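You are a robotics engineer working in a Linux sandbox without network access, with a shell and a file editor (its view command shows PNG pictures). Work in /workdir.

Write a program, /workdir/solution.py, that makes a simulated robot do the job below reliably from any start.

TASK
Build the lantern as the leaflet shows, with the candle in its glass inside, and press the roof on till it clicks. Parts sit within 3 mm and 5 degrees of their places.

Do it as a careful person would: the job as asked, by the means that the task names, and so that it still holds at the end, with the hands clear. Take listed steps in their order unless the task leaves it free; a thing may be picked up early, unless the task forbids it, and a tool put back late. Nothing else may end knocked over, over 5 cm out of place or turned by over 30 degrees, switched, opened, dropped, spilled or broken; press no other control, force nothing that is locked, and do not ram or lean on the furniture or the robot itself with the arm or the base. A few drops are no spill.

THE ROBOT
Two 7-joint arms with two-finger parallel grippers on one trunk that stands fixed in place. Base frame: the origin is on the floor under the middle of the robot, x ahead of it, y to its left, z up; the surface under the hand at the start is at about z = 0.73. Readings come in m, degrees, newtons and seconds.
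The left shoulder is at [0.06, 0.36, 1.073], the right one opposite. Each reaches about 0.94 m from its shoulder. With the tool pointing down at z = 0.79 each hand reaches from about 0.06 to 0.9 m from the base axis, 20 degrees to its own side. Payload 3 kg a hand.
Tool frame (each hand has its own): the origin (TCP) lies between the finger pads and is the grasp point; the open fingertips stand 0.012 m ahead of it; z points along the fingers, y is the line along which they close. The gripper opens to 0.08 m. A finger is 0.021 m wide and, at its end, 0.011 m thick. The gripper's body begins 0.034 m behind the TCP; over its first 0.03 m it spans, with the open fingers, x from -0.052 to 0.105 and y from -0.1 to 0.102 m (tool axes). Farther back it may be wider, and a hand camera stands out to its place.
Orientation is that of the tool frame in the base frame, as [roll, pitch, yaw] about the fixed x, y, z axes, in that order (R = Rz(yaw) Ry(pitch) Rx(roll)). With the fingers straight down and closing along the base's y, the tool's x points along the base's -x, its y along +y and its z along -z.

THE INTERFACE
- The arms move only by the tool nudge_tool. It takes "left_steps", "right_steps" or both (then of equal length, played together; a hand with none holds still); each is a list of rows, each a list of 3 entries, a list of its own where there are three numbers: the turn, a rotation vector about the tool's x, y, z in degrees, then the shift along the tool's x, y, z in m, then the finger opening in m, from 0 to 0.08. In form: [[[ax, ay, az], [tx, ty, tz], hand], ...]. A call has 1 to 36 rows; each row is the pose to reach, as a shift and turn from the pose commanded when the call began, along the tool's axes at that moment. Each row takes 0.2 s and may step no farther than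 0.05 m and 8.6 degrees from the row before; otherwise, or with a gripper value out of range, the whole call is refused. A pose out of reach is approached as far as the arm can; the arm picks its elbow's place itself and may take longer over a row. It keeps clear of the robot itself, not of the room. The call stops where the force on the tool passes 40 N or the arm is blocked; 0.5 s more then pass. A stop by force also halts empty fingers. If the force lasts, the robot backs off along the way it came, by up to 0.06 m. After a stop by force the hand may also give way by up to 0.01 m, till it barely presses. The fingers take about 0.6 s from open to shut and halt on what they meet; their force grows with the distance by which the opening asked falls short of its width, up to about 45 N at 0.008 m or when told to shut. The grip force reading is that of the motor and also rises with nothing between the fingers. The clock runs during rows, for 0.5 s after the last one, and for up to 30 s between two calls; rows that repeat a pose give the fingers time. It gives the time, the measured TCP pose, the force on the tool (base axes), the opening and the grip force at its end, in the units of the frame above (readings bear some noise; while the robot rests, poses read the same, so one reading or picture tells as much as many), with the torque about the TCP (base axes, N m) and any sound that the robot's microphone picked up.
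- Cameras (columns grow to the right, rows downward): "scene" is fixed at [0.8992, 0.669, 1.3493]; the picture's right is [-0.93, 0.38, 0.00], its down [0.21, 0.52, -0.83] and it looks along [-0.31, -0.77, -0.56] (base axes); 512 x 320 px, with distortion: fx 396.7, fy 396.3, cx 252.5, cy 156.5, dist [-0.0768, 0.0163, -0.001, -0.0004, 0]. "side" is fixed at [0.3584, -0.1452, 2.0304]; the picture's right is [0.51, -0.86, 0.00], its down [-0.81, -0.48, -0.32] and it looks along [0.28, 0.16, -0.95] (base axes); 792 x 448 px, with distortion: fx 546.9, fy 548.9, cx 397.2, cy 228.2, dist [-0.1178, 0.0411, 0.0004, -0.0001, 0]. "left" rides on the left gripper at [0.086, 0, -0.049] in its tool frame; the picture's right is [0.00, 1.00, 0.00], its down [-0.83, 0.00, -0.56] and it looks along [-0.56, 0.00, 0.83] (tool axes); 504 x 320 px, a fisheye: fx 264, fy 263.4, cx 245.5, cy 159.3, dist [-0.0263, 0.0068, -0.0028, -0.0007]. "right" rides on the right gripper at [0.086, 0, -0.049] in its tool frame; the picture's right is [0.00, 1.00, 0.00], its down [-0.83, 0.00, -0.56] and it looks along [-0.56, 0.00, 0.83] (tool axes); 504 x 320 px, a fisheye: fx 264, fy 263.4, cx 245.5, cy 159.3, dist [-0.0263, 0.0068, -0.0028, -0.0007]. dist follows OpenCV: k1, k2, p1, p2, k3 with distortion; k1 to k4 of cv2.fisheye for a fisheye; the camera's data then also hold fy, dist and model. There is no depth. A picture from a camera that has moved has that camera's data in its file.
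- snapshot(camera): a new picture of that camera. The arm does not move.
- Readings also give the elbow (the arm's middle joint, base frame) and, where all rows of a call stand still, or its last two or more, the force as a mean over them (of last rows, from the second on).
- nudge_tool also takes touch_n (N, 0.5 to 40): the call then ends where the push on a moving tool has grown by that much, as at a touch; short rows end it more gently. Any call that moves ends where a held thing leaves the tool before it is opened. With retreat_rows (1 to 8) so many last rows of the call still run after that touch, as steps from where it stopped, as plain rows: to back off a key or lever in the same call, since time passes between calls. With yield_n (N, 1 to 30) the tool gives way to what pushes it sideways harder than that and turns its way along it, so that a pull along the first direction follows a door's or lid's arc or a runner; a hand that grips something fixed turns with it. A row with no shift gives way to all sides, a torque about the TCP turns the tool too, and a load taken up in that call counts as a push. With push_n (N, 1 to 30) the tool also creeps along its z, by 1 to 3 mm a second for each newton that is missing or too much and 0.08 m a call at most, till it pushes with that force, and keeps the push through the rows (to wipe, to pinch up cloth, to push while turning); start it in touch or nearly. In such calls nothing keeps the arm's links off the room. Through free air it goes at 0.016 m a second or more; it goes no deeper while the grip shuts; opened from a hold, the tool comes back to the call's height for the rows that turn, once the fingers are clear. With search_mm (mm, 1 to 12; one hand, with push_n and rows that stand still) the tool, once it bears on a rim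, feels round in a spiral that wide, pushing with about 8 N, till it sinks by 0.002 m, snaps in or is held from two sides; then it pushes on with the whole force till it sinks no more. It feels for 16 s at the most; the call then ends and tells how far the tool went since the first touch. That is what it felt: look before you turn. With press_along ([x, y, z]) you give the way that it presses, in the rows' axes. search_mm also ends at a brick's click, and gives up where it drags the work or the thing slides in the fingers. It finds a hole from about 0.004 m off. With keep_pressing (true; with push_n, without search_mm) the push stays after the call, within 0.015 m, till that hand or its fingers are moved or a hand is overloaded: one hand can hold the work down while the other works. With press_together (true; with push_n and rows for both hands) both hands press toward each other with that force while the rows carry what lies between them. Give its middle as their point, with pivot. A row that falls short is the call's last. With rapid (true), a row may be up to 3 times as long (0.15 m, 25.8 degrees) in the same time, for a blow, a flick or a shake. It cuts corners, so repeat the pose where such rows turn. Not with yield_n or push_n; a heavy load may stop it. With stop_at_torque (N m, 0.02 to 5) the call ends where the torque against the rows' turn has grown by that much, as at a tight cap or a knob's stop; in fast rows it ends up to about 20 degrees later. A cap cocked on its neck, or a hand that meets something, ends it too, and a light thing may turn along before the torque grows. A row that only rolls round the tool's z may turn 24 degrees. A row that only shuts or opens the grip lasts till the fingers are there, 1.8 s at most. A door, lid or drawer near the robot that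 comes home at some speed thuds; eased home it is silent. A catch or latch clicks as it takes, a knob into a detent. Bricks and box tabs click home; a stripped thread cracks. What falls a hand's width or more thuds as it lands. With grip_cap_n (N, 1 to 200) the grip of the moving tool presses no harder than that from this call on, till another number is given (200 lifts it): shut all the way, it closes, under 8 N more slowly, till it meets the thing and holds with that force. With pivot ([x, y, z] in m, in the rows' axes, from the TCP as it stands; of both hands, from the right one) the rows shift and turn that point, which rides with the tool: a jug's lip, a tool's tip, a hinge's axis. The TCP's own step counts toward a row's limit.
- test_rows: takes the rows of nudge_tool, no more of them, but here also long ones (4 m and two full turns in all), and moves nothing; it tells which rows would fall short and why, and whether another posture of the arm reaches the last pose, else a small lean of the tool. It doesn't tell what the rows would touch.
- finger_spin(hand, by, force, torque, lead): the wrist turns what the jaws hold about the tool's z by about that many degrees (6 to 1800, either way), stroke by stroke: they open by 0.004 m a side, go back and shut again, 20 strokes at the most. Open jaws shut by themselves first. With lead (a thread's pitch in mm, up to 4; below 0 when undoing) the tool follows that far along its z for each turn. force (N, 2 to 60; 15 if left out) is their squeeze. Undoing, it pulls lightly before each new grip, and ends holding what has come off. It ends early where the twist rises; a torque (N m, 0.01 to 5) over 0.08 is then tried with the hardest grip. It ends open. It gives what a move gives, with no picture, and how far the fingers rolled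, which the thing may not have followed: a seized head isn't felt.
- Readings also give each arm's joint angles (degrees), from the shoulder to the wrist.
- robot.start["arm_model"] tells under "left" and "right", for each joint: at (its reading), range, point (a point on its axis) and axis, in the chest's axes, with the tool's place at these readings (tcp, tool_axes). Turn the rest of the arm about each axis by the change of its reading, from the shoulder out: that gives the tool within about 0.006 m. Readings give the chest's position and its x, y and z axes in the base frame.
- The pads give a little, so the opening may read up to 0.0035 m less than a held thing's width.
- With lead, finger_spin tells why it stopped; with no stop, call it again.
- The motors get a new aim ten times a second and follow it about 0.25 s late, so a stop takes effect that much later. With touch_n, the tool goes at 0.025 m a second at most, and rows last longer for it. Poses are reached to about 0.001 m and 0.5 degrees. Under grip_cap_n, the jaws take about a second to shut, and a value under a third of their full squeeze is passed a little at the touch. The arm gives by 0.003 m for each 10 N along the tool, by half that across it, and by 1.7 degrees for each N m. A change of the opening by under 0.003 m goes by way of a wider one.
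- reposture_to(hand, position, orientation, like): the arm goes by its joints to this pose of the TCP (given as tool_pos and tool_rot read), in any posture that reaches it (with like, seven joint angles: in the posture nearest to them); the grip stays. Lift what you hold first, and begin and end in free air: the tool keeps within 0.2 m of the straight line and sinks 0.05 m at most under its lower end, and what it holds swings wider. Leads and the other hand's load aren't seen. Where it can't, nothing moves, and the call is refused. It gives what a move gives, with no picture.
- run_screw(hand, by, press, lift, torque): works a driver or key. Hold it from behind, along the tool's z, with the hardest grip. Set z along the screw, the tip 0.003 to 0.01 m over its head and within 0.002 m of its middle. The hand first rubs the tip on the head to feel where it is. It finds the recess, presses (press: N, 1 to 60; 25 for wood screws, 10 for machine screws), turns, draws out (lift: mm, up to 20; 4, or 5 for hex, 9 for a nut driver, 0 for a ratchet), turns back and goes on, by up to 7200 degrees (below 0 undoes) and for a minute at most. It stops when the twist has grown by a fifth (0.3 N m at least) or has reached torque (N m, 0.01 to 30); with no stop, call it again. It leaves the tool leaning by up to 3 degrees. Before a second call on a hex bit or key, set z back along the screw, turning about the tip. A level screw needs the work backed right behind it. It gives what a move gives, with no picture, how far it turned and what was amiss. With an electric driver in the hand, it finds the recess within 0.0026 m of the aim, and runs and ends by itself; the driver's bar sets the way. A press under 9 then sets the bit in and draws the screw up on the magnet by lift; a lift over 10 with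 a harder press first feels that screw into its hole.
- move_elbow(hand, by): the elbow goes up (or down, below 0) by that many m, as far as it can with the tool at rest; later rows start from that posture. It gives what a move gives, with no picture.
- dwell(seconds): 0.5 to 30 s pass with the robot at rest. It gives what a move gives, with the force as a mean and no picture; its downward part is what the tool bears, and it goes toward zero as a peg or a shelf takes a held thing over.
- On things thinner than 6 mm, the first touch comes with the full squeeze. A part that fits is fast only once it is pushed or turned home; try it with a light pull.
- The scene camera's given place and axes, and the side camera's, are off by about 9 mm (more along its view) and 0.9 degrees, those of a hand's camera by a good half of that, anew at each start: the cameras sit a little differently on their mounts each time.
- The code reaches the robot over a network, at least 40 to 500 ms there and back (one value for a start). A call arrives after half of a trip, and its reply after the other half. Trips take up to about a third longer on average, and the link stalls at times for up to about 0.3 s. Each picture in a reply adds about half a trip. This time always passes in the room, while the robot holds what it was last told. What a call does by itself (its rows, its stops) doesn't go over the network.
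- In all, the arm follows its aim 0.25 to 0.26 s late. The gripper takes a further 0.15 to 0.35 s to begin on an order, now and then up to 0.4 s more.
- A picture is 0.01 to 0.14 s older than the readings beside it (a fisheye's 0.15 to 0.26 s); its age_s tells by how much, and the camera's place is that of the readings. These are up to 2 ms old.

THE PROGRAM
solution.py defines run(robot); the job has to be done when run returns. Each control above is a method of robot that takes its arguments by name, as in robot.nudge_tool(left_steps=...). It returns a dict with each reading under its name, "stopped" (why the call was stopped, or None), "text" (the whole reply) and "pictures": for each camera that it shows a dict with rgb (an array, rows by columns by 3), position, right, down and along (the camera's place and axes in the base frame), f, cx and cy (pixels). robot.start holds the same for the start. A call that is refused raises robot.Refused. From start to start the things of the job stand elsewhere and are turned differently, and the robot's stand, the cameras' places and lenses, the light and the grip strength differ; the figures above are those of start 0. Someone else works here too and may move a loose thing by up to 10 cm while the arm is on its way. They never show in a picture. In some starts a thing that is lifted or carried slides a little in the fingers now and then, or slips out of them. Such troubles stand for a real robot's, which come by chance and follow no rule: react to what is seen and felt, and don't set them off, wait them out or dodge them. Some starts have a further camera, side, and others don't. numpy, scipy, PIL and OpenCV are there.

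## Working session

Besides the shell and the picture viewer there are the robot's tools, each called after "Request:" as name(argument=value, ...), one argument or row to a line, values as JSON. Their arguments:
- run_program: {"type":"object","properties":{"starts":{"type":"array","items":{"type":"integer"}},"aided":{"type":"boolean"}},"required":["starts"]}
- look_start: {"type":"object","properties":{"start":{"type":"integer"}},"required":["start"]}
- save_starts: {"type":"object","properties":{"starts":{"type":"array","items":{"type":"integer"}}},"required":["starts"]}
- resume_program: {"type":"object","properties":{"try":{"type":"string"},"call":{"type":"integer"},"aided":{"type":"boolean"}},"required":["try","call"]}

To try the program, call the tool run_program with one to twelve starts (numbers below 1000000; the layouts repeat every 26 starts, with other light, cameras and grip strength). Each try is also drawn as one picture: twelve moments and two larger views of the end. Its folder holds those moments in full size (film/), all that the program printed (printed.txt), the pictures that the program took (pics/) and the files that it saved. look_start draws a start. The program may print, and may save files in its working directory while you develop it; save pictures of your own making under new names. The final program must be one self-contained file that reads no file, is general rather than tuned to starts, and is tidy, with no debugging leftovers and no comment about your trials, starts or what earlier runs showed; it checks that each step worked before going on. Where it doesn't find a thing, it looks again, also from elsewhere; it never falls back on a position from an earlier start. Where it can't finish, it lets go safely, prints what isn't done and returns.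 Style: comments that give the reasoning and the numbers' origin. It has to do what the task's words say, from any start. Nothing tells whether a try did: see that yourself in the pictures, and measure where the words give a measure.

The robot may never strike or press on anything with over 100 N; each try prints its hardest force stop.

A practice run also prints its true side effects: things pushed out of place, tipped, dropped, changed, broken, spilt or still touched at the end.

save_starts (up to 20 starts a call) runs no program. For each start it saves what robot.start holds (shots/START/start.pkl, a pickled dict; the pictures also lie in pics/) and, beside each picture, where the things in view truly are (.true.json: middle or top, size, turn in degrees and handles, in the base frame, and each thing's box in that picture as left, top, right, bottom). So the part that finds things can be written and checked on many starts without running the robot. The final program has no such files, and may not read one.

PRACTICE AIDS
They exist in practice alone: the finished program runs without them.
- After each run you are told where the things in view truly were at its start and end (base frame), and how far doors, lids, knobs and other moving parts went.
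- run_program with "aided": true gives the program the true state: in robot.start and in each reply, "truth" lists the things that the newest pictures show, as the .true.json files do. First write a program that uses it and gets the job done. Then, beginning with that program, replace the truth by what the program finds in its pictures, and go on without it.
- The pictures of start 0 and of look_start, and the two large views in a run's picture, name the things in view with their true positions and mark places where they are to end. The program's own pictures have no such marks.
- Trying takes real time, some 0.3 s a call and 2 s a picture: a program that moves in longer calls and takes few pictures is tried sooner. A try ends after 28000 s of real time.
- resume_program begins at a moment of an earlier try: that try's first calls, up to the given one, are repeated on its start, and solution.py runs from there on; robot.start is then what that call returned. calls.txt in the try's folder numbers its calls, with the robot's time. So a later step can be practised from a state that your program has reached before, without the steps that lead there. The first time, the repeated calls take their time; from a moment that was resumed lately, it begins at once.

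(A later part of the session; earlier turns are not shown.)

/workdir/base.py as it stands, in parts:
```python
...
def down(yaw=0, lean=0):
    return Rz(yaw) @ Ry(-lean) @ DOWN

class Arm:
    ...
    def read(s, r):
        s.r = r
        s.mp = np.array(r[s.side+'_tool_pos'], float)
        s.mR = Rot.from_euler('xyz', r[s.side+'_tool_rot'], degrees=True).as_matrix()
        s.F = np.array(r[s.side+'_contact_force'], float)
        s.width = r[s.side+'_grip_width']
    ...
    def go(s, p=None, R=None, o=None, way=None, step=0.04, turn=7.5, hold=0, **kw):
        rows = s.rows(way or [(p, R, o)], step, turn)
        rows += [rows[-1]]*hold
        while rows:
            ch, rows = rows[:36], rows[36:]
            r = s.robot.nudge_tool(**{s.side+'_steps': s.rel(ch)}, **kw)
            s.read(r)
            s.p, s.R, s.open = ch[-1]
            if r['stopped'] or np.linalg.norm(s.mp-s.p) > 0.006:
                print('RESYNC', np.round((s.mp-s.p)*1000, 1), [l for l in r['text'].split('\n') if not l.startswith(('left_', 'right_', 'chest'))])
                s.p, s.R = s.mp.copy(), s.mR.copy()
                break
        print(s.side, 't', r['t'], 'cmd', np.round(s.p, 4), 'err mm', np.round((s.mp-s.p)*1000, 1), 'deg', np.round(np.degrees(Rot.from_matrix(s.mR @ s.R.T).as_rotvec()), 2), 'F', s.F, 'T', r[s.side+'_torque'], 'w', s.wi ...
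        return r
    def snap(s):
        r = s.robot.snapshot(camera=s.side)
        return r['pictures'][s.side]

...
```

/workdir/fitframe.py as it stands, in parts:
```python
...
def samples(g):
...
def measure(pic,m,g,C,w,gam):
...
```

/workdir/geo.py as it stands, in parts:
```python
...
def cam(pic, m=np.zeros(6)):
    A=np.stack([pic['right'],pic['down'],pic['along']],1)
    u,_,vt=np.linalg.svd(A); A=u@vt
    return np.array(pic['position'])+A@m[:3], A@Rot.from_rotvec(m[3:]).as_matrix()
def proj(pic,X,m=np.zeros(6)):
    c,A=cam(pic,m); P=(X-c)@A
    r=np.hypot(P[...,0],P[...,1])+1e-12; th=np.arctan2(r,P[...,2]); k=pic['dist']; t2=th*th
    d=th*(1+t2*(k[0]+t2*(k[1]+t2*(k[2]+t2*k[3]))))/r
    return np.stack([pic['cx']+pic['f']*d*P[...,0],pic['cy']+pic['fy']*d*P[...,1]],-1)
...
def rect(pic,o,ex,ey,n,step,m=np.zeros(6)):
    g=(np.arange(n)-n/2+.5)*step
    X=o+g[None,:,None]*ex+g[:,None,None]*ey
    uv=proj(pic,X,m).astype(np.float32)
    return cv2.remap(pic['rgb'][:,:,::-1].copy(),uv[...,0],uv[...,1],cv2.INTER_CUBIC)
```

Request:
run_program(
  starts=[0,2],
)

```text
start 0: the program ran to its end; ended at 96 s after 61 calls; force stops 0; side effects: none; picture: runs/006_start0/film.png
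truly, at the start (base frame, m): amber votive glass middle [0.796, 0.071, 0.759], turned -148.0 degrees; striped votive candle middle [0.611, -0.236, 0.77], turned 78.0 degrees; lantern pane middle [0.715, 0.267, 0.783], turned 0.0 degrees; lantern pane middle [0.715, 0.167, 0.783], turned 0.0 degrees; lantern pane middle [0.715, 0.217, 0.783], turned 0.0 degrees; lantern pane middle [0.715, 0.117, 0.783], turned 0.0 degrees; lantern roof middle [0.827, -0.123, 0.77], turned -173.0 degrees; lantern frame middle [0.68, -0.02, 0.79], turned -90.0 degrees; lantern board middle [0.735, -0.02, 0.743], turned -90.0 degrees
truly, at the end (base frame, m): amber votive glass middle [0.796, 0.071, 0.759], turned -148.0 degrees; striped votive candle middle [0.611, -0.236, 0.77], turned 78.0 degrees; lantern pane middle [0.715, 0.267, 0.783], turned 0.0 degrees; lantern pane middle [0.715, 0.167, 0.783], turned 0.0 degrees; lantern pane middle [0.715, 0.217, 0.783], turned 0.0 degrees; lantern pane middle [0.715, 0.117, 0.783], turned 0.0 degrees; lantern roof middle [0.827, -0.123, 0.77], turned -173.0 degrees
, 0.01] w 0.0801 gf 0.1 J [23.1, 44.4, 10.9, 81.8, -9.3, 54.7, 36.4] STOP None pics []
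   drift [0. 0. 0.]
left t 63.2 cmd [ 0.69 -0.02  0.89] err mm [-1.2  1.2  0.4] deg [-0.  -0.2 -0.1] F [-0.1  0.3 -0.1] T [0.02, -0.01, 0.0] w 0.0801 gf 0.1 J [22.6, 64.0, 13.7, 43.1, -2.5, 90.9, 30.8] STOP None pics []
   drift [0. 0. 0.]
left t 66.1 cmd [ 0.64 -0.02  0.89] err mm [0.5 0.  0.5] deg [0.1  0.1  0.23] F [ 0.4  0.5 -0.6] T [0.0, 0.0, 0.02] w 0.0801 gf 0.0 J [30.0, 32.8, 4.4, 103.3, -19.8, 33.1, 49.2] STOP None pics []
   drift [0. 0. 0.]
left t 69.3 cmd [ 0.68 -0.02  0.89] err mm [-0.6 -0.2 -0.2] deg [-0.07  0.07  0.2 ] F [-1.6  0.7 -0.1] T [0.0, -0.01, 0.02] w 0.0801 gf 0.1 J [17.5, 44.8, 18.6, 81.2, -15.5, 56.6, -5.2] STOP None pics []
   drift [0. 0. 0.]
left t 72.3 cmd [ 0.68 -0.02  0.89] err mm [ 0.   0.6 -0.7] deg [ 0.1 -0.1  0.1] F [0.5 0.3 0.8] T [0.01, -0.01, 0.0] w 0.0801 gf 0.1 J [12.2, 46.4, 25.8, 80.9, -22.1, 57.7, -47.0] STOP None pics []
   drift [0. 0. 0.]
left t 74.4 cmd [ 0.68 -0.02  0.89] err mm [-0.3 -0.4  0. ] deg [ 0.1  -0.1   0.27] F [ 0.4 -0.9 -0.4] T [0.01, 0.04, 0.03] w 0.0801 gf 0.0 J [21.8, 51.3, 19.7, 68.4, -28.8, 73.7, -43.0] STOP None pics []
   drift [0. 0. 0.]
left t 77.6 cmd [ 0.68 -0.02  0.89] err mm [-0.1  0.3 -0.1] deg [-0.07 -0.21 -0.1 ] F [-0.6  0.6 -0.3] T [-0.03, -0.02, 0.01] w 0.0801 gf 0.0 J [6.3, 48.9, 34.3, 80.7, -29.6, 59.3, -88.6] STOP None pics []
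   drift [0. 0. 0.]
left t 81.3 cmd [ 0.68 -0.02  0.89] err mm [0.6 0.  0.5] deg [-0.15  0.13  0.1 ] F [-0.8  0.3  0.4] T [0.02, -0.03, 0.01] w 0.0801 gf 0.0 J [18.1, 44.7, 17.6, 80.9, -14.5, 56.7, -0.9] STOP None pics []
left t 85.2 cmd [ 0.68 -0.02  0.89] err mm [ 0.5  0.5 -0.1] deg [-0.28 -0.14 -0.1 ] F [-0.7 -0.3  0.3] T [0.0, -0.04, -0.01] w 0.0801 gf 0.1 J [29.8, 43.1, 2.2, 81.7, -1.6, 55.0, 77.1] STOP None pics []
   drift [0. 0. 0.]
left t 88.0 cmd [ 0.68 -0.02  0.89] err mm [-0.3 -0.1 -0.8] deg [-0.13 -0.18 -0.1 ] F [0.1 0.3 0. ] T [-0.01, 0.0, -0.01] w 0.0801 gf 0.2 J [34.8, 43.1, -4.3, 81.8, 3.6, 55.0, 109.6] STOP None pics []
   drift [0. 0. 0.]
left t 92.0 cmd [ 0.7  -0.02  0.89] err mm [-0.   0.5 -0.7] deg [0.3 0.  0.1] F [ 0.4 -0.7 -1. ] T [0.02, -0.01, 0.0] w 0.0801 gf 0.0 J [22.9, 47.4, 11.0, 74.9, -9.7, 58.8, 35.5] STOP None pics []
   drift [0. 0. 0.]
left t 95.9 cmd [0.5  0.45 1.1 ] err mm [ 1.6  0.9 -0.3] deg [-0.  -0.1 -0. ] F [-0.1  0.1  0.2] T [-0.04, 0.0, 0.01] w 0.0801 gf 0.1 J [-6.4, -18.1, -4.8, 133.8, -1.6, 64.1, -10.3] STOP None pics []

start 2: the program ran to its end; ended at 86 s after 61 calls; force stops 0; side effects: none; picture: runs/006_start2/film.png
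truly, at the start (base frame, m): amber votive glass middle [0.809, -0.023, 0.759], turned 24.0 degrees; striped votive candle middle [0.642, -0.151, 0.77], turned -64.0 degrees; lantern pane middle [0.715, 0.267, 0.783], turned 0.0 degrees; lantern pane middle [0.715, 0.167, 0.783], turned 0.0 degrees; lantern pane middle [0.715, 0.217, 0.783], turned 0.0 degrees; lantern pane middle [0.715, 0.117, 0.783], turned 0.0 degrees; lantern roof middle [0.789, -0.224, 0.77], turned -144.0 degrees; lantern frame middle [0.68, -0.02, 0.79], turned -90.0 degrees; lantern board middle [0.735, -0.02, 0.743], turned -90.0 degrees
truly, at the end (base frame, m): amber votive glass middle [0.809, -0.023, 0.759], turned 24.0 degrees; striped votive candle middle [0.642, -0.151, 0.77], turned -64.0 degrees; lantern pane middle [0.715, 0.267, 0.783], turned 0.0 degrees; lantern pane middle [0.715, 0.167, 0.783], turned 0.0 degrees; lantern pane middle [0.715, 0.217, 0.783], turned 0.0 degrees; lantern pane middle [0.715, 0.117, 0.783], turned 0.0 degrees; lantern roof middle [0.789, -0.224, 0.77], turned -144.0 degrees
0.0801 gf 0.1 J [23.0, 44.5, 11.0, 81.6, -9.4, 54.8, 36.3] STOP None pics []
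   drift [0. 0. 0.]
left t 57.0 cmd [ 0.69 -0.02  0.89] err mm [ 0.3  0.3 -0.6] deg [-0.19 -0.2  -0.13] F [-0.5 -0.3  0.4] T [-0.01, -0.01, 0.0] w 0.0801 gf 0.1 J [22.7, 65.1, 13.8, 41.2, -2.5, 91.6, 30.6] STOP None pics []
   drift [0. 0. 0.]
left t 59.6 cmd [ 0.64 -0.02  0.89] err mm [1.  0.  0.4] deg [0.1  0.1  0.23] F [ 0.3 -0.3  0.4] T [0.01, 0.0, 0.01] w 0.0801 gf 0.0 J [30.0, 32.8, 4.4, 103.1, -19.8, 33.2, 49.2] STOP None pics []
   drift [0. 0. 0.]
left t 62.4 cmd [ 0.68 -0.02  0.89] err mm [ 1.1  1.1 -0.4] deg [0.   0.14 0.  ] F [ 0.6 -1.  -0.3] T [0.03, 0.01, 0.01] w 0.0801 gf 0.0 J [17.3, 45.0, 18.6, 80.9, -15.6, 56.7, -5.5] STOP None pics []
   drift [0. 0. 0.]
left t 65.0 cmd [ 0.68 -0.02  0.89] err mm [-0.1 -0.3 -0.2] deg [ 0.1 -0.1 -0. ] F [-0.3 -1.2 -0.7] T [0.01, 0.01, 0.0] w 0.0801 gf 0.2 J [12.2, 46.5, 25.9, 80.8, -22.2, 57.7, -47.0] STOP None pics []
   drift [0. 0. 0.]
left t 66.9 cmd [ 0.68 -0.02  0.89] err mm [ 0.  -0.5 -0.1] deg [ 0.   -0.1   0.07] F [ 0.4 -0.7 -0.7] T [0.02, -0.01, -0.01] w 0.0801 gf 0.1 J [21.7, 51.3, 19.8, 68.5, -28.8, 73.5, -43.1] STOP None pics []
   drift [0. 0. 0.]
left t 69.7 cmd [ 0.68 -0.02  0.89] err mm [-0.2 -0.1  0.3] deg [-0.21 -0.21  0.3 ] F [-0.4 -0.2 -0.5] T [0.02, -0.01, -0.02] w 0.0801 gf 0.1 J [6.5, 48.8, 34.0, 80.7, -29.2, 59.2, -88.4] STOP None pics []
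   drift [0. 0. 0.]
left t 72.9 cmd [ 0.68 -0.02  0.89] err mm [ 0.4  0.8 -0.1] deg [ 0.01 -0.14  0.1 ] F [ 0.1  1.  -0.5] T [-0.04, 0.0, 0.01] w 0.0801 gf 0.1 J [18.5, 44.5, 17.2, 81.3, -14.5, 56.3, -0.8] STOP None pics []
left t 76.7 cmd [ 0.68 -0.02  0.89] err mm [ 0.5 -0.4 -0.2] deg [-0.21 -0.07 -0.1 ] F [-1.   0.   0.1] T [0.0, 0.0, -0.03] w 0.0801 gf 0.2 J [30.0, 43.2, 1.9, 81.4, -1.4, 55.2, 77.1] STOP None pics []
   drift [0. 0. 0.]
left t 79.2 cmd [ 0.68 -0.02  0.89] err mm [-0.2 -0.1 -0.3] deg [-0.21 -0.06 -0.1 ] F [-0.2 -0.1 -0.1] T [-0.01, 0.0, 0.01] w 0.0801 gf 0.2 J [33.7, 43.0, -2.9, 81.8, 2.6, 55.0, 110.0] STOP None pics []
   drift [0. 0. 0.]
left t 82.8 cmd [ 0.7  -0.02  0.89] err mm [-0.  -0.1  0. ] deg [0.1 0.1 0.2] F [-0.1  0.3  0.9] T [-0.01, 0.01, -0.02] w 0.0801 gf 0.0 J [23.3, 47.3, 10.4, 74.8, -9.0, 58.8, 35.3] STOP None pics []
   drift [0. 0. 0.]
left t 86.2 cmd [0.5  0.45 1.1 ] err mm [ 0.9  0.5 -0.4] deg [-0.1 -0.   0.1] F [-0.4  0.3 -0.3] T [0.01, 0.03, 0.02] w 0.0801 gf 0.0 J [-5.7, -18.2, -5.5, 133.8, -1.8, 64.3, -10.0] STOP None pics []
```

```bash
cd /workdir; head -12 runs/006_start0/printed.txt | cut -c1-250; cat > ff2.py <<'E'
from fitframe import *
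def fit2(V,gam=2.2,perview=0,fixg=None):
    g=np.array([.052,.739,.751,.032,.046,.841]);m=np.zeros(6);C=np.array([.68,-.02,0]);bias=0;dv=np.zeros((len(V),6))
    for w in(7,5,3,2,2):
        M=[measure(v[1],m+d,g,C,w,gam) for v,d in zip(V,dv)]
        def res(x):
            gg=g.copy();gg[[2,3,4]]=x[6:9];P,_=samples(gg);r=[]
            for j,(v,(i,uv,n)) in enumerate(zip(V,M)):
                d=x[13+6*j:19+6*j] if perview else 0
                r.append(((proj(v[1],P[i]+C+[x[11],x[12],x[9]],x[:6]+d)-uv)*n).sum(1)+x[10])
            return np.concatenate(r+[(x[13:].reshape(-1,6)/[.002,.002,.002,.005,.005,.005]).ravel()])
        x0=np.r_[m,g[[2,3,4]],0,bias,0,0,dv.ravel() if perview else []]
        s=least_squares(res,x0,loss='cauchy',f_scale=max(.3,w/6),x_scale='jac',max_nfev=8);x=s.x
        m=x[:6];g[[2,3,4]]=x[6:9];bias=x[10];C=C+[x[11],x[12],x[9]]
        if perview: dv=x[13:].reshape(-1,6)
    print('m',np.round(m[:3]*1e3,2),np.round(np.degrees(m[3:]),2),'g',np.round(g*1e3,2),'bias',round(bias,2),'C',np.round(C*1e3,2),'mad',np.median(abs(s.fun)).round(3),len(s.fun))
    if perview:
        for v,d in zip(V,dv):
            c,A=cam(v[1],m+d);c0,A0=cam(v[1],m)
            Rr=A@A0.T; tcp=c+Rr@(v[2]-c0)
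            print('   tcp shift',np.round((tcp-v[2])*1e3,2),'rot',np.round(np.degrees(Rot.from_matrix(Rr).as_rotvec()),2))
    return m,g,C,M,dv
for s in(0,2):
    log=pickle.load(open(f'/workdir/runs/006_start{s}/log.pkl','rb'))
    for n in('frameright','frameleft'):
        V=[l for l in log if l[0]==n]; print(s,n)
        if s==0 and n=='frameright':
            for l in V[:14]:
                c,A=cam(l[1]); print(np.round(l[3].T@(c-l[2])*1000,2), np.round(Rot.from_matrix(l[3].T@A).as_euler('xyz',degrees=True),2))
        fit2(V); fit2(V,perview=1)
E
time python3 ff2.py
```

```text
left t 2.0 cmd [0.5  0.45 1.1 ] err mm [-0.5  0.5 -0.8] deg [-0.1 -0.1 -0. ] F [-0.3 -0.6 -0.3] T [0.04, -0.01, 0.02] w 0.0801 gf 0.0 J [-4.9, -18.5, -6.3, 134.2, -2.0, 64.1, -10.0] STOP None pics []
right t 4.7 cmd [ 0.68 -0.02  0.95] err mm [ 0.8 -2.3 -0.9] deg [-0. -0.  0.] F [-0.6  1.3  0.1] T [0.01, 0.0, 0.01] w 0.0799 gf 0.0 J [22.4, 35.0, 7.7, 86.6, -5.2, 58.7, 31.4] STOP None pics []
taken ['stopped', 'text', 'taken', 'pictures']
   drift [0. 0. 0.]
right t 7.0 cmd [ 0.7  -0.02  0.89] err mm [-1.6  0.6  0.8] deg [-0. -0.  0.] F [-0.4 -1.1 -0.7] T [0.01, 0.0, -0.02] w 0.0799 gf 0.2 J [22.6, 42.6, 7.0, 82.6, -5.8, 55.1, 31.2] STOP None pics []
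   drift [0. 0. 0.]
right t 9.0 cmd [0.68 0.01 0.89] err mm [-1.6  1.4  1.8] deg [-0. -0.  0.] F [1.6 0.9 0.2] T [0.01, 0.01, -0.01] w 0.0799 gf 0.0 J [25.2, 42.1, 7.4, 83.4, -6.1, 54.8, 34.3] STOP None pics []
   drift [0. 0. 0.]
right t 11.2 cmd [ 0.68 -0.05  0.89] err mm [-0.2  1.1  1.1] deg [-0. -0.  0.] F [-0.8 -0.6 -0.5] T [0.0, 0.02, -0.03] w 0.0799 gf 0.1 J [20.8, 37.1, 6.9, 92.2, -5.4, 51.0, 29.7] STOP None pics []
   drift [0. 0. 0.]
right t 13.2 cmd [ 0.68 -0.02  0.88] err mm [-0.5  0.8  0.4] deg [-0. -0.  0.] F [-0.6  1.  -0.7] T [-0.03, 0.01, 0.01] w 0.0799 gf 0.2 J [23.1, 40.4, 7.0, 88.2, -5.8, 51.7, 32.1] STOP None pics []
   drift [0. 0. 0.]
0 frameright
[ 85.5   0.5 -48. ] [-34.16   0.1   90.07]
[ 85.6   0.7 -48.5] [-3.417e+01  9.000e-02  9.004e+01]
[ 85.7   0.5 -48.2] [-34.14   0.1   90.1 ]
[ 85.3   0.3 -48.2] [-3.417e+01  9.000e-02  9.005e+01]
[ 85.7   0.4 -48.3] [-34.16   0.11  90.07]
[ 85.39   0.58 -48.74] [-3.412e+01  6.000e-02  9.002e+01]
[ 85.43   0.43 -48.39] [-3.415e+01  8.000e-02  9.012e+01]
[ 85.26   0.36 -48.25] [-34.27   0.16  90.11]
[ 85.18  -0.68 -48.15] [-3.435e+01  8.000e-02  9.004e+01]
[ 85.22  -0.33 -48.42] [-3.432e+01  9.000e-02  9.010e+01]
[ 85.87  -1.14 -48.2 ] [-3.436e+01  2.000e-02  9.004e+01]
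[ 86.     0.86 -48.35] [-3.408e+01  1.000e-02  9.003e+01]
[ 86.45   0.84 -48.3 ] [-3.41e+01 -1.00e-02  9.01e+01]
[ 85.33   0.45 -48.2 ] [-3.411e+01  5.000e-02  9.009e+01]
m [ 0.46 -0.32 -2.65] [-0.12 -0.14 -0.26] g [ 52.   739.   750.6   32.06  46.   841.  ] bias -0.03 C [680.19 -19.17  -1.03] mad 0.183 1850
m [ 0.12 -0.43 -3.75] [-0.22 -0.08 -0.27] g [ 52.   739.   750.48  32.5   46.13 841.  ] bias 0.33 C [680.38 -19.36  -1.19] mad 0.11 1947
   tcp shift [ 0.78 -0.22  1.1 ] rot [ 0.01  0.28 -0.01]
   tcp shift [ 0.38 -0.19  0.09] rot [ 0.01 -0.   -0.01]
   tcp shift [-0.26  0.47  0.1 ] rot [-0.09 -0.11  0.11]
   tcp shift [-0.13 -0.17 -0.19] rot [-0.01 -0.05 -0.  ]
   tcp shift [0.23 0.1  0.15] rot [-0.01 -0.01  0.02]
   tcp shift [-0.09 -0.06 -0.16] rot [-0.05  0.01 -0.04]
   tcp shift [-0.    0.17  0.11] rot [-0.03  0.04  0.02]
   tcp shift [ 0.03 -0.24 -0.39] rot [-0.04 -0.04  0.01]
   tcp shift [0.03 0.05 0.28] rot [-0.22 -0.02  0.02]
   tcp shift [ 0.06 -0.12  0.33] rot [-0.24  0.01 -0.04]
   tcp shift [ 0.02 -0.38 -0.47] rot [-0.06 -0.04 -0.01]
   tcp shift [-0.06  0.12 -0.28] rot [-0.07 -0.12  0.  ]
   tcp shift [-0.05 -0.02 -0.14] rot [-0.   -0.08 -0.03]
   tcp shift [0.15 0.07 0.06] rot [ 0.01 -0.02  0.02]
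0 frameleft
m [-4.12 -0.08  0.97] [ 0.29 -0.06 -0.06] g [ 52.   739.   750.74  32.14  46.01 841.  ] bias 0.04 C [680.34 -19.56  -1.53] mad 0.164 1689
m [-3.26 -0.07  0.01] [ 0.02 -0.51 -0.04] g [ 52.   739.   750.95  31.97  46.01 841.  ] bias -0.03 C [ 6.801e+02 -2.002e+01  1.200e-01] mad 0.184 1626
   tcp shift [-0.28  0.2   0.11] rot [0.15 0.03 0.04]
   tcp shift [-0.2   0.01  0.14] rot [0.11 0.02 0.04]
   tcp shift [-0.19  0.18 -0.02] rot [0.01 0.03 0.05]
   tcp shift [-0.32  0.19 -0.02] rot [ 0.02  0.06 -0.01]
   tcp shift [-0.35 -0.04 -0.03] rot [0.07 0.04 0.06]
   tcp shift [-0.7   0.07 -0.03] rot [0.06 0.08 0.01]
   tcp shift [0.17 0.45 0.31] rot [-0.08 -0.05  0.02]
   tcp shift [0.14 0.03 0.2 ] rot [ 0.02 -0.08 -0.03]
   tcp shift [-3.576044e+04 -3.855000e+01 -8.470000e+00] rot [ 0.46  4.53 -2.69]
   tcp shift [0.22 0.01 0.22] rot [-0.01 -0.11  0.05]
   tcp shift [ 0.49 -0.64  0.08] rot [-0.07 -0.03  0.02]
   tcp shift [-0.51  0.21 -0.14] rot [0.01 0.1  0.18]
   tcp shift [-0.21 -0.91  0.15] rot [-0.04  0.12  0.06]
   tcp shift [-0.33 -0.06  0.13] rot [0.08 0.04 0.03]
2 frameright
m [-0.11  2.27 -2.9 ] [-0.28 -0.16 -0.01] g [ 52.   739.   750.52  32.03  45.93 841.  ] bias 0.0 C [681.13 -19.93  -1.7 ] mad 0.177 2014
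m [-0.04  4.56 -8.73] [-0.47 -0.19  0.  ] g [ 52.   739.   750.51  32.55  46.23 841.  ] bias 0.34 C [680.97 -20.12   3.4 ] mad 0.117 2096
   tcp shift [0.43 0.05 0.97] rot [-0.01  0.24  0.03]
   tcp shift [ 0.21 -0.13 -0.12] rot [-0.11 -0.01 -0.06]
   tcp shift [-0.11  0.23 -0.24] rot [-0.08 -0.01  0.13]
   tcp shift [-0.13 -0.62 -0.48] rot [ 0.05 -0.03 -0.03]
   tcp shift [ 0.07 -0.12  0.11] rot [-0.05  0.05  0.05]
   tcp shift [-2.01  0.1   0.28] rot [-0.09  0.02 -0.08]
   tcp shift [1.13 0.13 0.17] rot [-0.06 -0.03  0.02]
   tcp shift [-0.   -0.16 -0.58] rot [ 0.04 -0.02  0.01]
   tcp shift [-0.02  0.11  0.33] rot [-0.25  0.07  0.01]
   tcp shift [-0.21 -1.54  0.31] rot [-0.07  0.09 -0.1 ]
   tcp shift [-0.1  -0.03 -0.34] rot [ 0.01  0.17 -0.01]
   tcp shift [-0.05  0.15 -0.29] rot [-0.19 -0.07 -0.02]
   tcp shift [-0.19 -0.1   0.23] rot [0.03 0.01 0.01]
   tcp shift [-0.08 -0.07  0.33] rot [ 0.   -0.   -0.03]
2 frameleft
m [-3.51  4.72  0.92] [0.28 0.09 0.23] g [ 52.   739.   750.71  32.2   46.01 841.  ] bias 0.09 C [680.81 -20.24  -2.21] mad 0.196 2077
m [-0.42  0.68  0.22] [-0.03 -0.09  0.26] g [ 52.   739.   750.35  32.61  46.21 841.  ] bias 0.4 C [679.94 -19.82  -3.14] mad 0.187 2095
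   tcp shift [ 0.92 -1.42  1.57] rot [-0.08 -0.08 -0.25]
   tcp shift [ 1.76 -2.45  0.88] rot [ 0.2  -0.02  0.15]
   tcp shift [ 1.16 -1.24  0.65] rot [-0.26 -0.06 -0.  ]
   tcp shift [ 2.02 -2.36  0.25] rot [0.14 0.19 0.05]
   tcp shift [ 1.51 -1.57  0.51] rot [-0.18  0.08 -0.23]
   tcp shift [ 2.12 -2.33 -0.06] rot [ 0.11  0.1  -0.02]
   tcp shift [ 0.86 -1.33  1.27] rot [-0.24 -0.04 -0.1 ]
   tcp shift [-0.91 -2.34  0.83] rot [-0.29  0.05 -0.22]
   tcp shift [-3.8  -1.39  1.06] rot [-0.35 -0.4  -1.23]
   tcp shift [-2.91 -2.15  0.45] rot [-0.08  0.02 -0.11]
   tcp shift [-3.19  0.68  0.92] rot [-0.05  0.42 -0.34]
   tcp shift [1.75 0.08 0.51] rot [ 0.04 -0.24 -0.13]
   tcp shift [1.37 1.54 0.33] rot [ 0.2  -0.21 -0.2 ]
   tcp shift [ 1.91 -2.22  0.79] rot [0.11 0.03 0.06]
real	1m32.455s
user	1m48.425s
sys	0m1.575s
```

```bash
cd /workdir; cat > ff3.py <<'E'
from fitframe import *
import copy
np.set_printoptions(suppress=True,linewidth=200)
MR=Rot.from_euler('xyz',[-34.2,0,90],degrees=True).as_matrix(); MP=np.array([.086,0,-.049])
def fromtool(v):
    p=dict(v[1]);A=v[3]@MR;p['position']=v[2]+v[3]@MP;p['right'],p['down'],p['along']=A.T;return (v[0],p)+tuple(v[2:])
g=np.array([.052,.739,.7505,.032,.046,.841]);P,_=samples(g)
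def gn(V,perview=0,gam=2.2,x0=None):
    n=len(V);x=np.zeros(11+6*n*perview)
    if x0 is not None: x[:11]=x0[:11]
    C0=np.array([.68,-.02,0])
    for w in((9,7,5,3,2,2,2) if x0 is None else (3,2,2,2)):
        def mm(x,j): return x[:6]+(x[11+6*j:17+6*j] if perview else 0)
        M=[measure(v[1],mm(x,j),g,C0+x[6:9],w,gam) for j,v in enumerate(V)]
        def rj(x,j):
            i,uv,nn=M[j];X=P[i]+x[9]*np.cross([0,0,1],P[i])
            return ((proj(V[j][1],X+C0+x[6:9],mm(x,j))-uv)*nn).sum(1)+x[10]
        for it in range(4):
            H=np.zeros((len(x),len(x)));b=np.zeros(len(x));rs=[]
            for j in range(n):
                r=rj(x,j);rs.append(r);J=np.zeros((len(r),len(x)))
                for k in range(11):
                    d=x.copy();d[k]+=1e-6;J[:,k]=(rj(d,j)-r)/1e-6
                if perview:J[:,11+6*j:17+6*j]=J[:,:6]
                W=1/(1+(r/max(.25,w/5))**2)/0.5**2
                H+=J.T@(J*W[:,None]);b+=J.T@(W*r)
            pr=np.r_[[.01]*3,[.02]*3,[.1]*3,.1,1,([.001]*3+[.003]*3)*n*perview]**-2.
            x-=np.linalg.solve(H+np.diag(pr),b+pr*x)
    r=np.concatenate(rs)
    print('m',np.round(x[:3]*1e3,2),np.round(np.degrees(x[3:6]),2),'C',np.round(x[6:9]*1e3,2),'yaw',np.degrees(x[9]).round(2),'bias',x[10].round(2),'mad',np.median(abs(r)).round(3),len(r))
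    if perview:
        for j,v in enumerate(V):
            c,A=cam(v[1],mm(x,j));c0,A0=cam(v[1],x[:6])
            Rr=A@A0.T; tcp=c+Rr@(v[2]-c0)
            print('   tcp shift',np.round((tcp-v[2])*1e3,2),'rot',np.round(np.degrees(Rot.from_matrix(Rr).as_rotvec()),2),np.median(abs(rs[j])).round(3))
    return x
if __name__=='__main__':
  for s in(0,2):
    log=pickle.load(open(f'/workdir/runs/006_start{s}/log.pkl','rb'))
    for n in('frameright','frameleft'):
        V=[l for l in log if l[0]==n]; print(s,n)
        x=gn(V); y=gn([fromtool(v) for v in V])
        if s==2: gn(V,1,x0=x); gn([fromtool(v) for v in V],1,x0=y)
E
time OMP_NUM_THREADS=1 python3 ff3.py
```

```text
0 frameright
m [ 0.39 -0.2  -2.62] [-0.09 -0.11 -0.3 ] C [ 0.19  0.84 -0.93] yaw 0.06 bias -0.07 mad 0.187 1847
m [ 0.29 -0.22 -2.24] [-0.06 -0.15 -0.11] C [-0.1  -0.04 -0.64] yaw -0.09 bias -0.06 mad 0.182 1850
0 frameleft
m [-4.04  0.15  1.1 ] [ 0.34 -0.09 -0.03] C [ 0.35  0.44 -1.13] yaw -0.05 bias -0.08 mad 0.164 1684
m [-4.61 -0.13  2.15] [ 0.44  0.05 -0.08] C [ 0.01  0.01 -1.31] yaw 0.09 bias -0.09 mad 0.178 1677
2 frameright
m [-0.32  2.22 -2.96] [-0.29 -0.08 -0.14] C [ 1.13  0.07 -1.63] yaw 0.19 bias -0.05 mad 0.177 2017
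m [-0.35  2.49 -3.53] [-0.37 -0.04 -0.16] C [-0.03 -0.06 -0.18] yaw 0.1 bias -0.06 mad 0.175 2021
m [-0.31  1.91 -2.33] [-0.24 -0.13 -0.11] C [ 1.08 -0.15 -2.57] yaw 0.12 bias -0.04 mad 0.132 2017
   tcp shift [0.51 0.09 0.29] rot [-0.01  0.14  0.02] 0.104
   tcp shift [-0.   -0.11 -0.07] rot [-0.08 -0.05 -0.01] 0.13
   tcp shift [-0.09 -0.   -0.13] rot [-0.03 -0.    0.06] 0.153
   tcp shift [ 0.06 -0.28 -0.43] rot [ 0.01 -0.02  0.01] 0.133
   tcp shift [-0.05 -0.04  0.11] rot [-0.05 -0.01  0.03] 0.154
   tcp shift [0.15 0.06 0.06] rot [-0.09 -0.06 -0.05] 0.168
   tcp shift [-0.11  0.08 -0.03] rot [-0.03  0.03  0.02] 0.14
   tcp shift [ 0.11 -0.09 -0.53] rot [0.01 0.01 0.01] 0.079
   tcp shift [-0.01 -0.16  0.34] rot [-0.17  0.08  0.  ] 0.203
   tcp shift [-0.13 -0.04  0.21] rot [ 0.    0.08 -0.08] 0.15
   tcp shift [-0.12 -0.02 -0.26] rot [-0.04  0.12 -0.02] 0.078
   tcp shift [ 0.18  0.12 -0.27] rot [-0.15 -0.03 -0.02] 0.105
   tcp shift [-0.15 -0.07  0.37] rot [ 0.05 -0.02  0.06] 0.206
   tcp shift [-0.36  0.04  0.3 ] rot [ 0.01 -0.06 -0.04] 0.146
m [-0.04  2.08 -2.55] [-0.32 -0.15  0.01] C [ 0.07 -0.04 -1.53] yaw -0.09 bias -0.04 mad 0.133 2018
   tcp shift [ 0.44 -0.13  0.19] rot [ 0.02  0.14 -0.01] 0.099
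   tcp shift [-0.1  -0.2  -0.28] rot [-0.05 -0.07 -0.05] 0.131
   tcp shift [-0.02  0.04 -0.28] rot [ 0.02 -0.    0.07] 0.155
   tcp shift [ 0.   -0.16 -0.18] rot [ 0.04 -0.02  0.02] 0.137
   tcp shift [-0.09 -0.08  0.19] rot [-0.01 -0.02  0.04] 0.162
   tcp shift [0.14 0.28 0.12] rot [-0.09 -0.11 -0.01] 0.169
   tcp shift [-0.15  0.14  0.14] rot [-0.06  0.01  0.01] 0.124
   tcp shift [ 0.02 -0.03 -0.54] rot [ 0.06 -0.05  0.03] 0.079
   tcp shift [0.02 0.08 0.36] rot [-0.17 -0.02 -0.02] 0.193
   tcp shift [-0.11  0.13  0.28] rot [ 0.07  0.06 -0.08] 0.141
   tcp shift [ 0.22 -0.08 -0.27] rot [ 0.03 -0.02 -0.02] 0.077
   tcp shift [ 0.14  0.05 -0.38] rot [-0.07 -0.01  0.  ] 0.1
   tcp shift [-0.03  0.1   0.21] rot [ 0.15 -0.02  0.05] 0.215
   tcp shift [-0.07  0.03  0.4 ] rot [ 0.06 -0.05 -0.05] 0.151
2 frameleft
m [-3.46  5.02  1.01] [0.33 0.07 0.26] C [ 0.82 -0.22 -1.71] yaw -0.06 bias -0.07 mad 0.2 2083
m [-3.56  4.84  1.15] [0.3  0.16 0.22] C [-0.09 -0.   -0.59] yaw -0.03 bias -0.07 mad 0.186 2076
m [-3.4   4.19  2.57] [0.41 0.02 0.32] C [ 0.65 -0.42 -3.67] yaw -0.09 bias -0.07 mad 0.138 2078
   tcp shift [ 0.2  -0.    0.31] rot [ 0.01  0.06 -0.03] 0.14
   tcp shift [-0.05 -0.04  0.14] rot [-0.    0.02 -0.04] 0.133
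   tcp shift [-0.15 -0.03  0.22] rot [-0.04  0.12  0.06] 0.196
   tcp shift [ 0.1   0.03 -0.78] rot [0.04 0.01 0.05] 0.102
   tcp shift [-0.25 -0.07 -0.21] rot [-0.01  0.04 -0.  ] 0.131
   tcp shift [ 0.09 -0.03 -0.22] rot [-0.03 -0.21 -0.09] 0.163
   tcp shift [-0.07  0.12  0.07] rot [-0.03  0.09  0.05] 0.111
   tcp shift [-0.03 -0.11 -0.23] rot [-0.14  0.02  0.  ] 0.091
   tcp shift [-0.14 -0.16  0.61] rot [ 0.05 -0.03  0.  ] 0.212
   tcp shift [ 0.24 -0.37  0.37] rot [-0.17  0.   -0.02] 0.14
   tcp shift [ 0.06  0.12 -0.14] rot [-0.16  0.15  0.03] 0.107
   tcp shift [-0.18 -0.18 -0.35] rot [-0.01  0.06  0.06] 0.086
   tcp shift [-0.01  0.04  0.05] rot [-0.24  0.11 -0.04] 0.199
   tcp shift [-0.05  0.    0.  ] rot [-0.02 -0.   -0.03] 0.166
m [-3.37  4.4   2.21] [0.37 0.1  0.33] C [-0.02 -0.   -1.96] yaw -0.12 bias -0.07 mad 0.138 2075
   tcp shift [ 0.26 -0.12  0.12] rot [ 0.01  0.04 -0.04] 0.138
   tcp shift [-0.12  0.03  0.11] rot [ 0.01 -0.01 -0.04] 0.132
   tcp shift [-0.04  0.22  0.07] rot [-0.01  0.1   0.06] 0.196
   tcp shift [-0.12 -0.26 -0.43] rot [ 0.06 -0.    0.05] 0.103
   tcp shift [ 0.08  0.03 -0.1 ] rot [ 0.03 -0.   -0.  ] 0.138
   tcp shift [ 0.18 -0.04 -0.21] rot [-0.01 -0.23 -0.1 ] 0.165
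   tcp shift [-0.26 -0.03  0.22] rot [-0.01  0.07  0.06] 0.104
   tcp shift [ 0.19 -0.05 -0.36] rot [-0.09 -0.03 -0.01] 0.089
   tcp shift [-0.09  0.02  0.39] rot [ 0.18 -0.06  0.04] 0.214
   tcp shift [0.21 0.03 0.01] rot [-0.06  0.   -0.02] 0.142
   tcp shift [ 0.13  0.09 -0.48] rot [-0.05  0.15  0.03] 0.104
   tcp shift [ 0.09 -0.16 -0.21] rot [-0.    0.    0.08] 0.087
   tcp shift [-0.17  0.19  0.34] rot [-0.2  -0.02 -0.06] 0.192
   tcp shift [-0.12 -0.13  0.41] rot [-0.02 -0.05 -0.06] 0.168
real	0m29.858s
user	0m28.034s
sys	0m1.723s
```

```bash
cd /workdir; OMP_NUM_THREADS=1 python3 - <<'E'
from ff3 import *
log=pickle.load(open('/workdir/runs/005_start0/log.pkl','rb'))
V=[fromtool(l) for l in log if l[0]=='post']
m=np.r_[np.array([-4.4,-0.13,1.5])*1e-3,np.radians([.42,.05,-.08])]
ims=[]
def gr(im):
    im=np.clip(255*(im/110.)**0.8,0,255).astype(np.uint8)
    for k in range(0,600,100):
        im[k,::6]=(0,255,255); im[::6,k]=(0,255,255)
    return im
for i,o in [(0,(.72,.02)),(2,(.72,.02)),(5,(.72,.02)),(4,(.64,.02))]:
    ims.append(gr(rect(V[i][1],np.array([o[0],o[1],.8405]),np.array([0,1.,0]),np.array([1.,0,0]),600,0.00005,m)))
for i,o in [(0,(.712,.02)),(2,(.712,.02))]:
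    ims.append(gr(rect(V[i][1],np.array([o[0],o[1],.8305]),np.array([0,1.,0]),np.array([0,0,-1.]),600,0.00005,m)))
cv2.imwrite('/workdir/v/a.png',np.vstack([np.hstack(ims[:3]),np.hstack(ims[3:])]))
E
```

```text
(no output)
```

View /workdir/v/a.png

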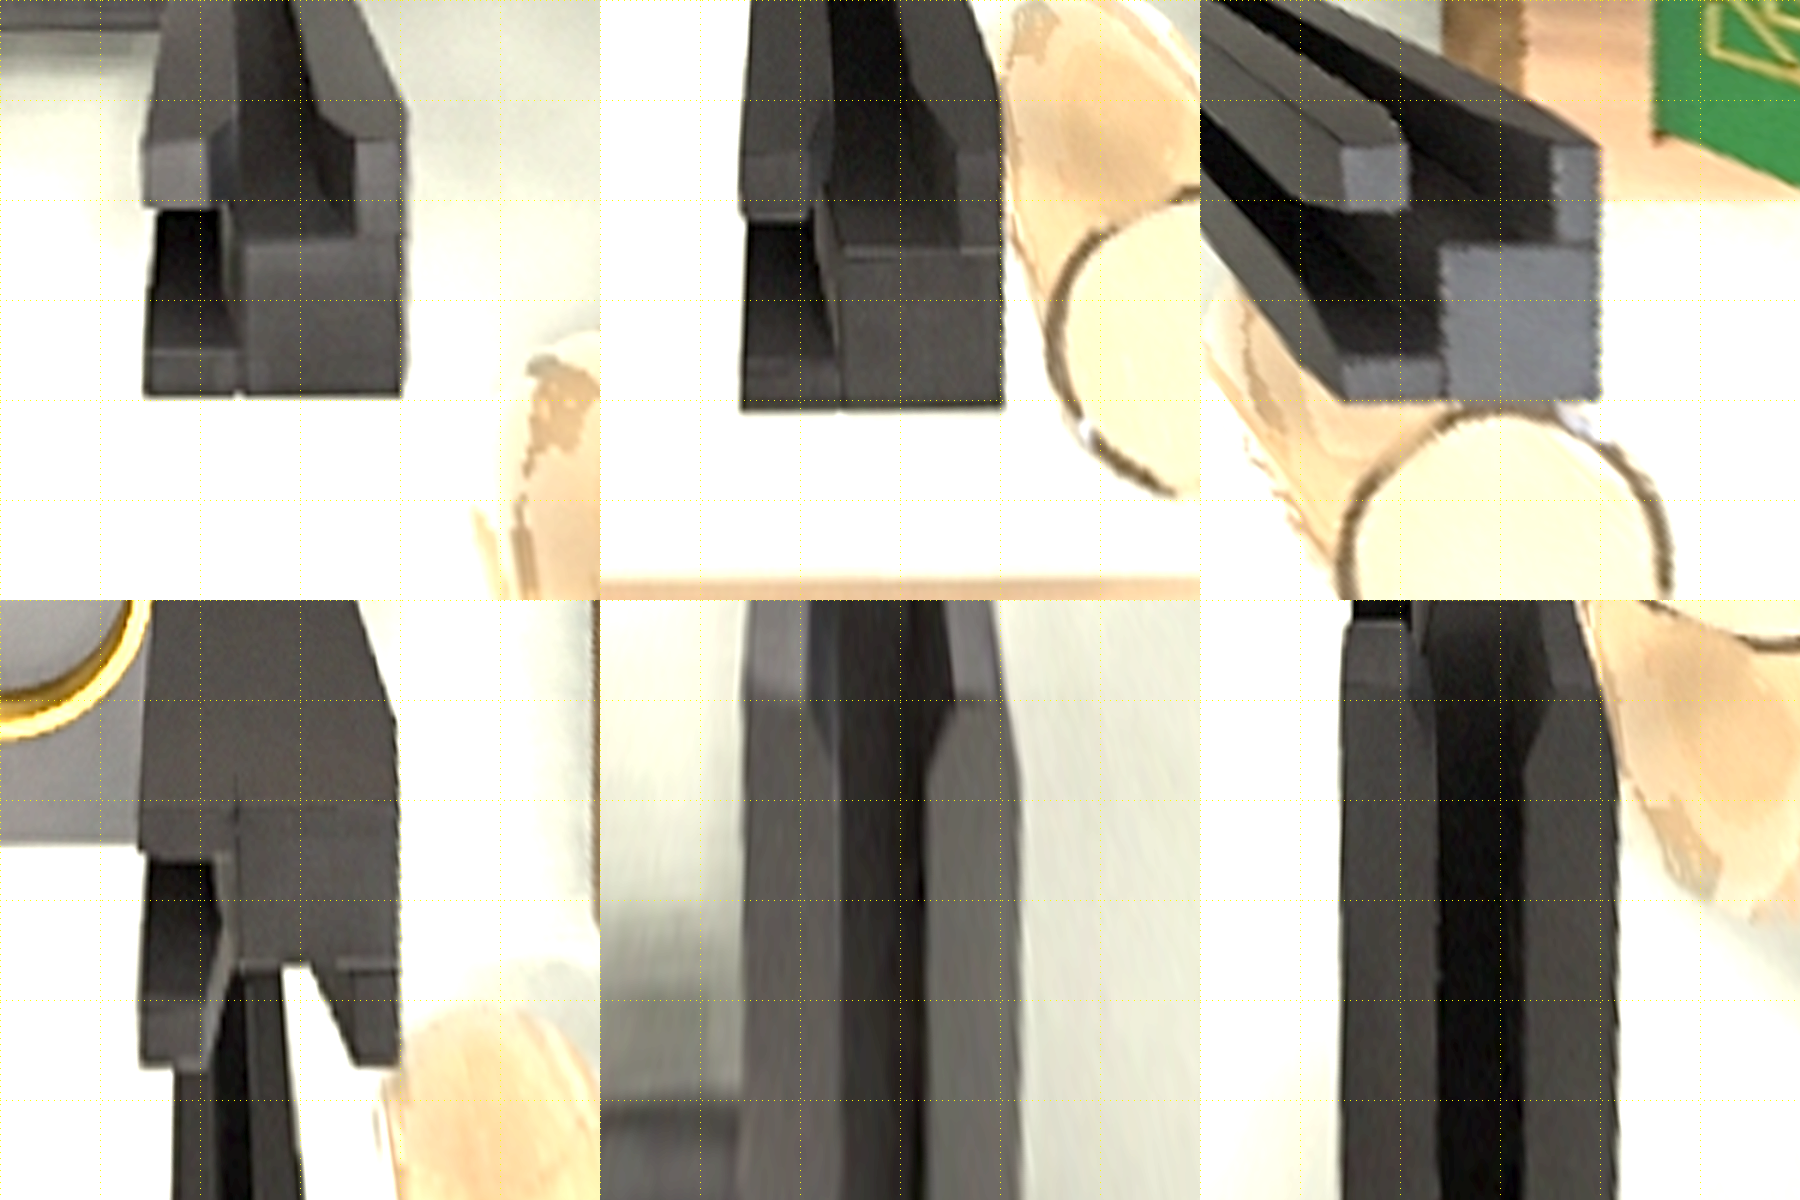

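```bash
cd /workdir; python3 - <<'E'
s=open('base.py').read()
a=s.index("        print(s.side, 't'"); b=s.index("        return r\n",a)
s=s[:a]+"""        print(s.side[0], r['t'], 'at', np.round(s.mp*1e3, 1), 'err', np.round((s.mp-s.p)*1000, 1), 'F', s.F, 'T', r[s.side+'_torque'], 'w', s.width, 'gf', r[s.side+'_grasp_force'], r['stopped'] or '', [l for l in r['text'].split('\\n') if not l.startswith(('left_', 'right_', 'chest', 't:')) and 'allow a turn' not in l] or '')
"""+s[b:]
s=s.replace("""                print('RESYNC', np.round((s.mp-s.p)*1000, 1), [l for l in r['text'].split('\\n') if not l.startswith(('left_', 'right_', 'chest'))])
""","")
s=s.replace("    def snap(s):","""    def settle(s, p, R=None):
        p = np.array(p); s.go(p, R, hold=2)
        for i in range(4):
            e = p-s.mp
            if np.linalg.norm(e[:2]) < 0.0005: break
            s.go(s.p+0.7*e, hold=1)
    def snap(s):""")
s=s.replace("DOWN =","np.set_printoptions(suppress=True)\nDOWN =")
open('base.py','w').write(s)
E
cat base.py > solution.py; cat >> solution.py <<'E'

def run(robot):
    R = Arm(robot, 'right'); L = Arm(robot, 'left')
    log = []
    def shot(a, name):
        r = robot.snapshot(camera=a.side)
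        log.append((name, r['pictures'][a.side], a.mp.copy(), a.mR.copy(), a.width))
        pickle.dump(log, open('log.pkl', 'wb'))
    T = {t['name'].split()[-1]: t for t in robot.start['truth']}
    F = np.array(T['frame']['centre'][:2])
    L.go([0.5, 0.45, 1.1])
    def P(xy, z): return np.r_[xy[:2], z]
    for name, zg, w in (('glass', 0.772, 0.044), ('candle', 0.789, 0.034)):
        print('==', name)
        g = np.array(T[name]['centre'])
        R.go(P(g, 0.9), down(0), w+0.02); R.settle(P(g, 0.83)); shot(R, name)
        R.go(P(g, zg), step=0.015, hold=1)
        R.go(o=0.0, grip_cap_n=20, hold=3); shot(R, name)
        R.go(P(g, zg+0.11), hold=2); shot(R, name)
        R.settle(P(F, zg+0.11)); shot(R, name)
        R.settle(P(F, zg+(0.025 if name == 'glass' else 0.06))); shot(R, name)
        R.go(R.p*[1, 1, 0]+[0, 0, zg+0.005], step=0.003, touch_n=3)
        R.go(hold=3); shot(R, name)
        R.go(o=w+0.012, hold=2)
        R.go(P(F, 0.9), hold=2); shot(R, name)
    R.go([0.55, -0.3, 1.0])
    for k, (slot, off, yaw) in enumerate([(3, (0.039, 0), -90), (2, (-0.039, 0), -90), (1, (0, -0.039), 0), (0, (0, 0.039), 0)]):
        print('== pane', k)
        g = F+[0.035, 0.1365+0.05*slot]
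        L.go(P(g, 0.9), down(0), 0.03); L.settle(P(g, 0.855))
        L.go(P(g, 0.818), step=0.015, hold=1); L.settle(P(g, 0.818))
        if k == 0: shot(L, 'pane')
        L.go(o=0.0, grip_cap_n=200, hold=3)
        if k == 0: shot(L, 'pane')
        L.go(P(g, 0.85), step=0.01); L.go(P(g, 0.935), hold=2)
        if k == 0: shot(L, 'pane')
        t = F+off
        L.go(P(t, 0.935), down(yaw)); L.settle(P(t, 0.925)); shot(L, 'pane')
        L.go(L.p*[1, 1, 0]+[0, 0, 0.905], step=0.003, touch_n=4)
        L.go(hold=3)
        L.go(L.p*[1, 1, 0]+[0, 0, 0.824], step=0.005, touch_n=6)
        L.go(hold=3)
        L.go(o=0.015, hold=2)
        L.go(P(t, 0.9), hold=2); shot(L, 'pane')
    L.go([0.55, 0.3, 1.0], down(0))
    print('== roof')
    g = np.array(T['roof']['centre']); yaw = (T['roof']['yaw']+45) % 90-45
    R.go(P(g, 0.9), down(yaw), 0.04); R.settle(P(g, 0.83)); shot(R, 'roof')
    R.go(P(g, 0.795), step=0.015, hold=1); R.settle(P(g, 0.795))
    R.go(o=0.0, grip_cap_n=200, hold=3); shot(R, 'roof')
    R.go(P(g, 0.92), hold=2); shot(R, 'roof')
    R.go(P(F, 0.92), down(0)); R.settle(P(F, 0.905)); shot(R, 'roof')
    R.go(R.p*[1, 1, 0]+[0, 0, 0.88], step=0.002, touch_n=3)
    R.go(hold=3); shot(R, 'roof')
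    for i in range(12):
        r = R.go(R.p-[0, 0, 0.001], hold=3)
        if R.F[2] > 28 or 'click' in r['text']: break
    shot(R, 'roof')
    R.go(o=0.04, hold=2)
    R.go(P(F, 0.96), hold=2); shot(R, 'roof')
    R.go([0.55, -0.2, 0.95], down(20, 20), hold=2); shot(R, 'roof')
E
```

```text
(no output)
```

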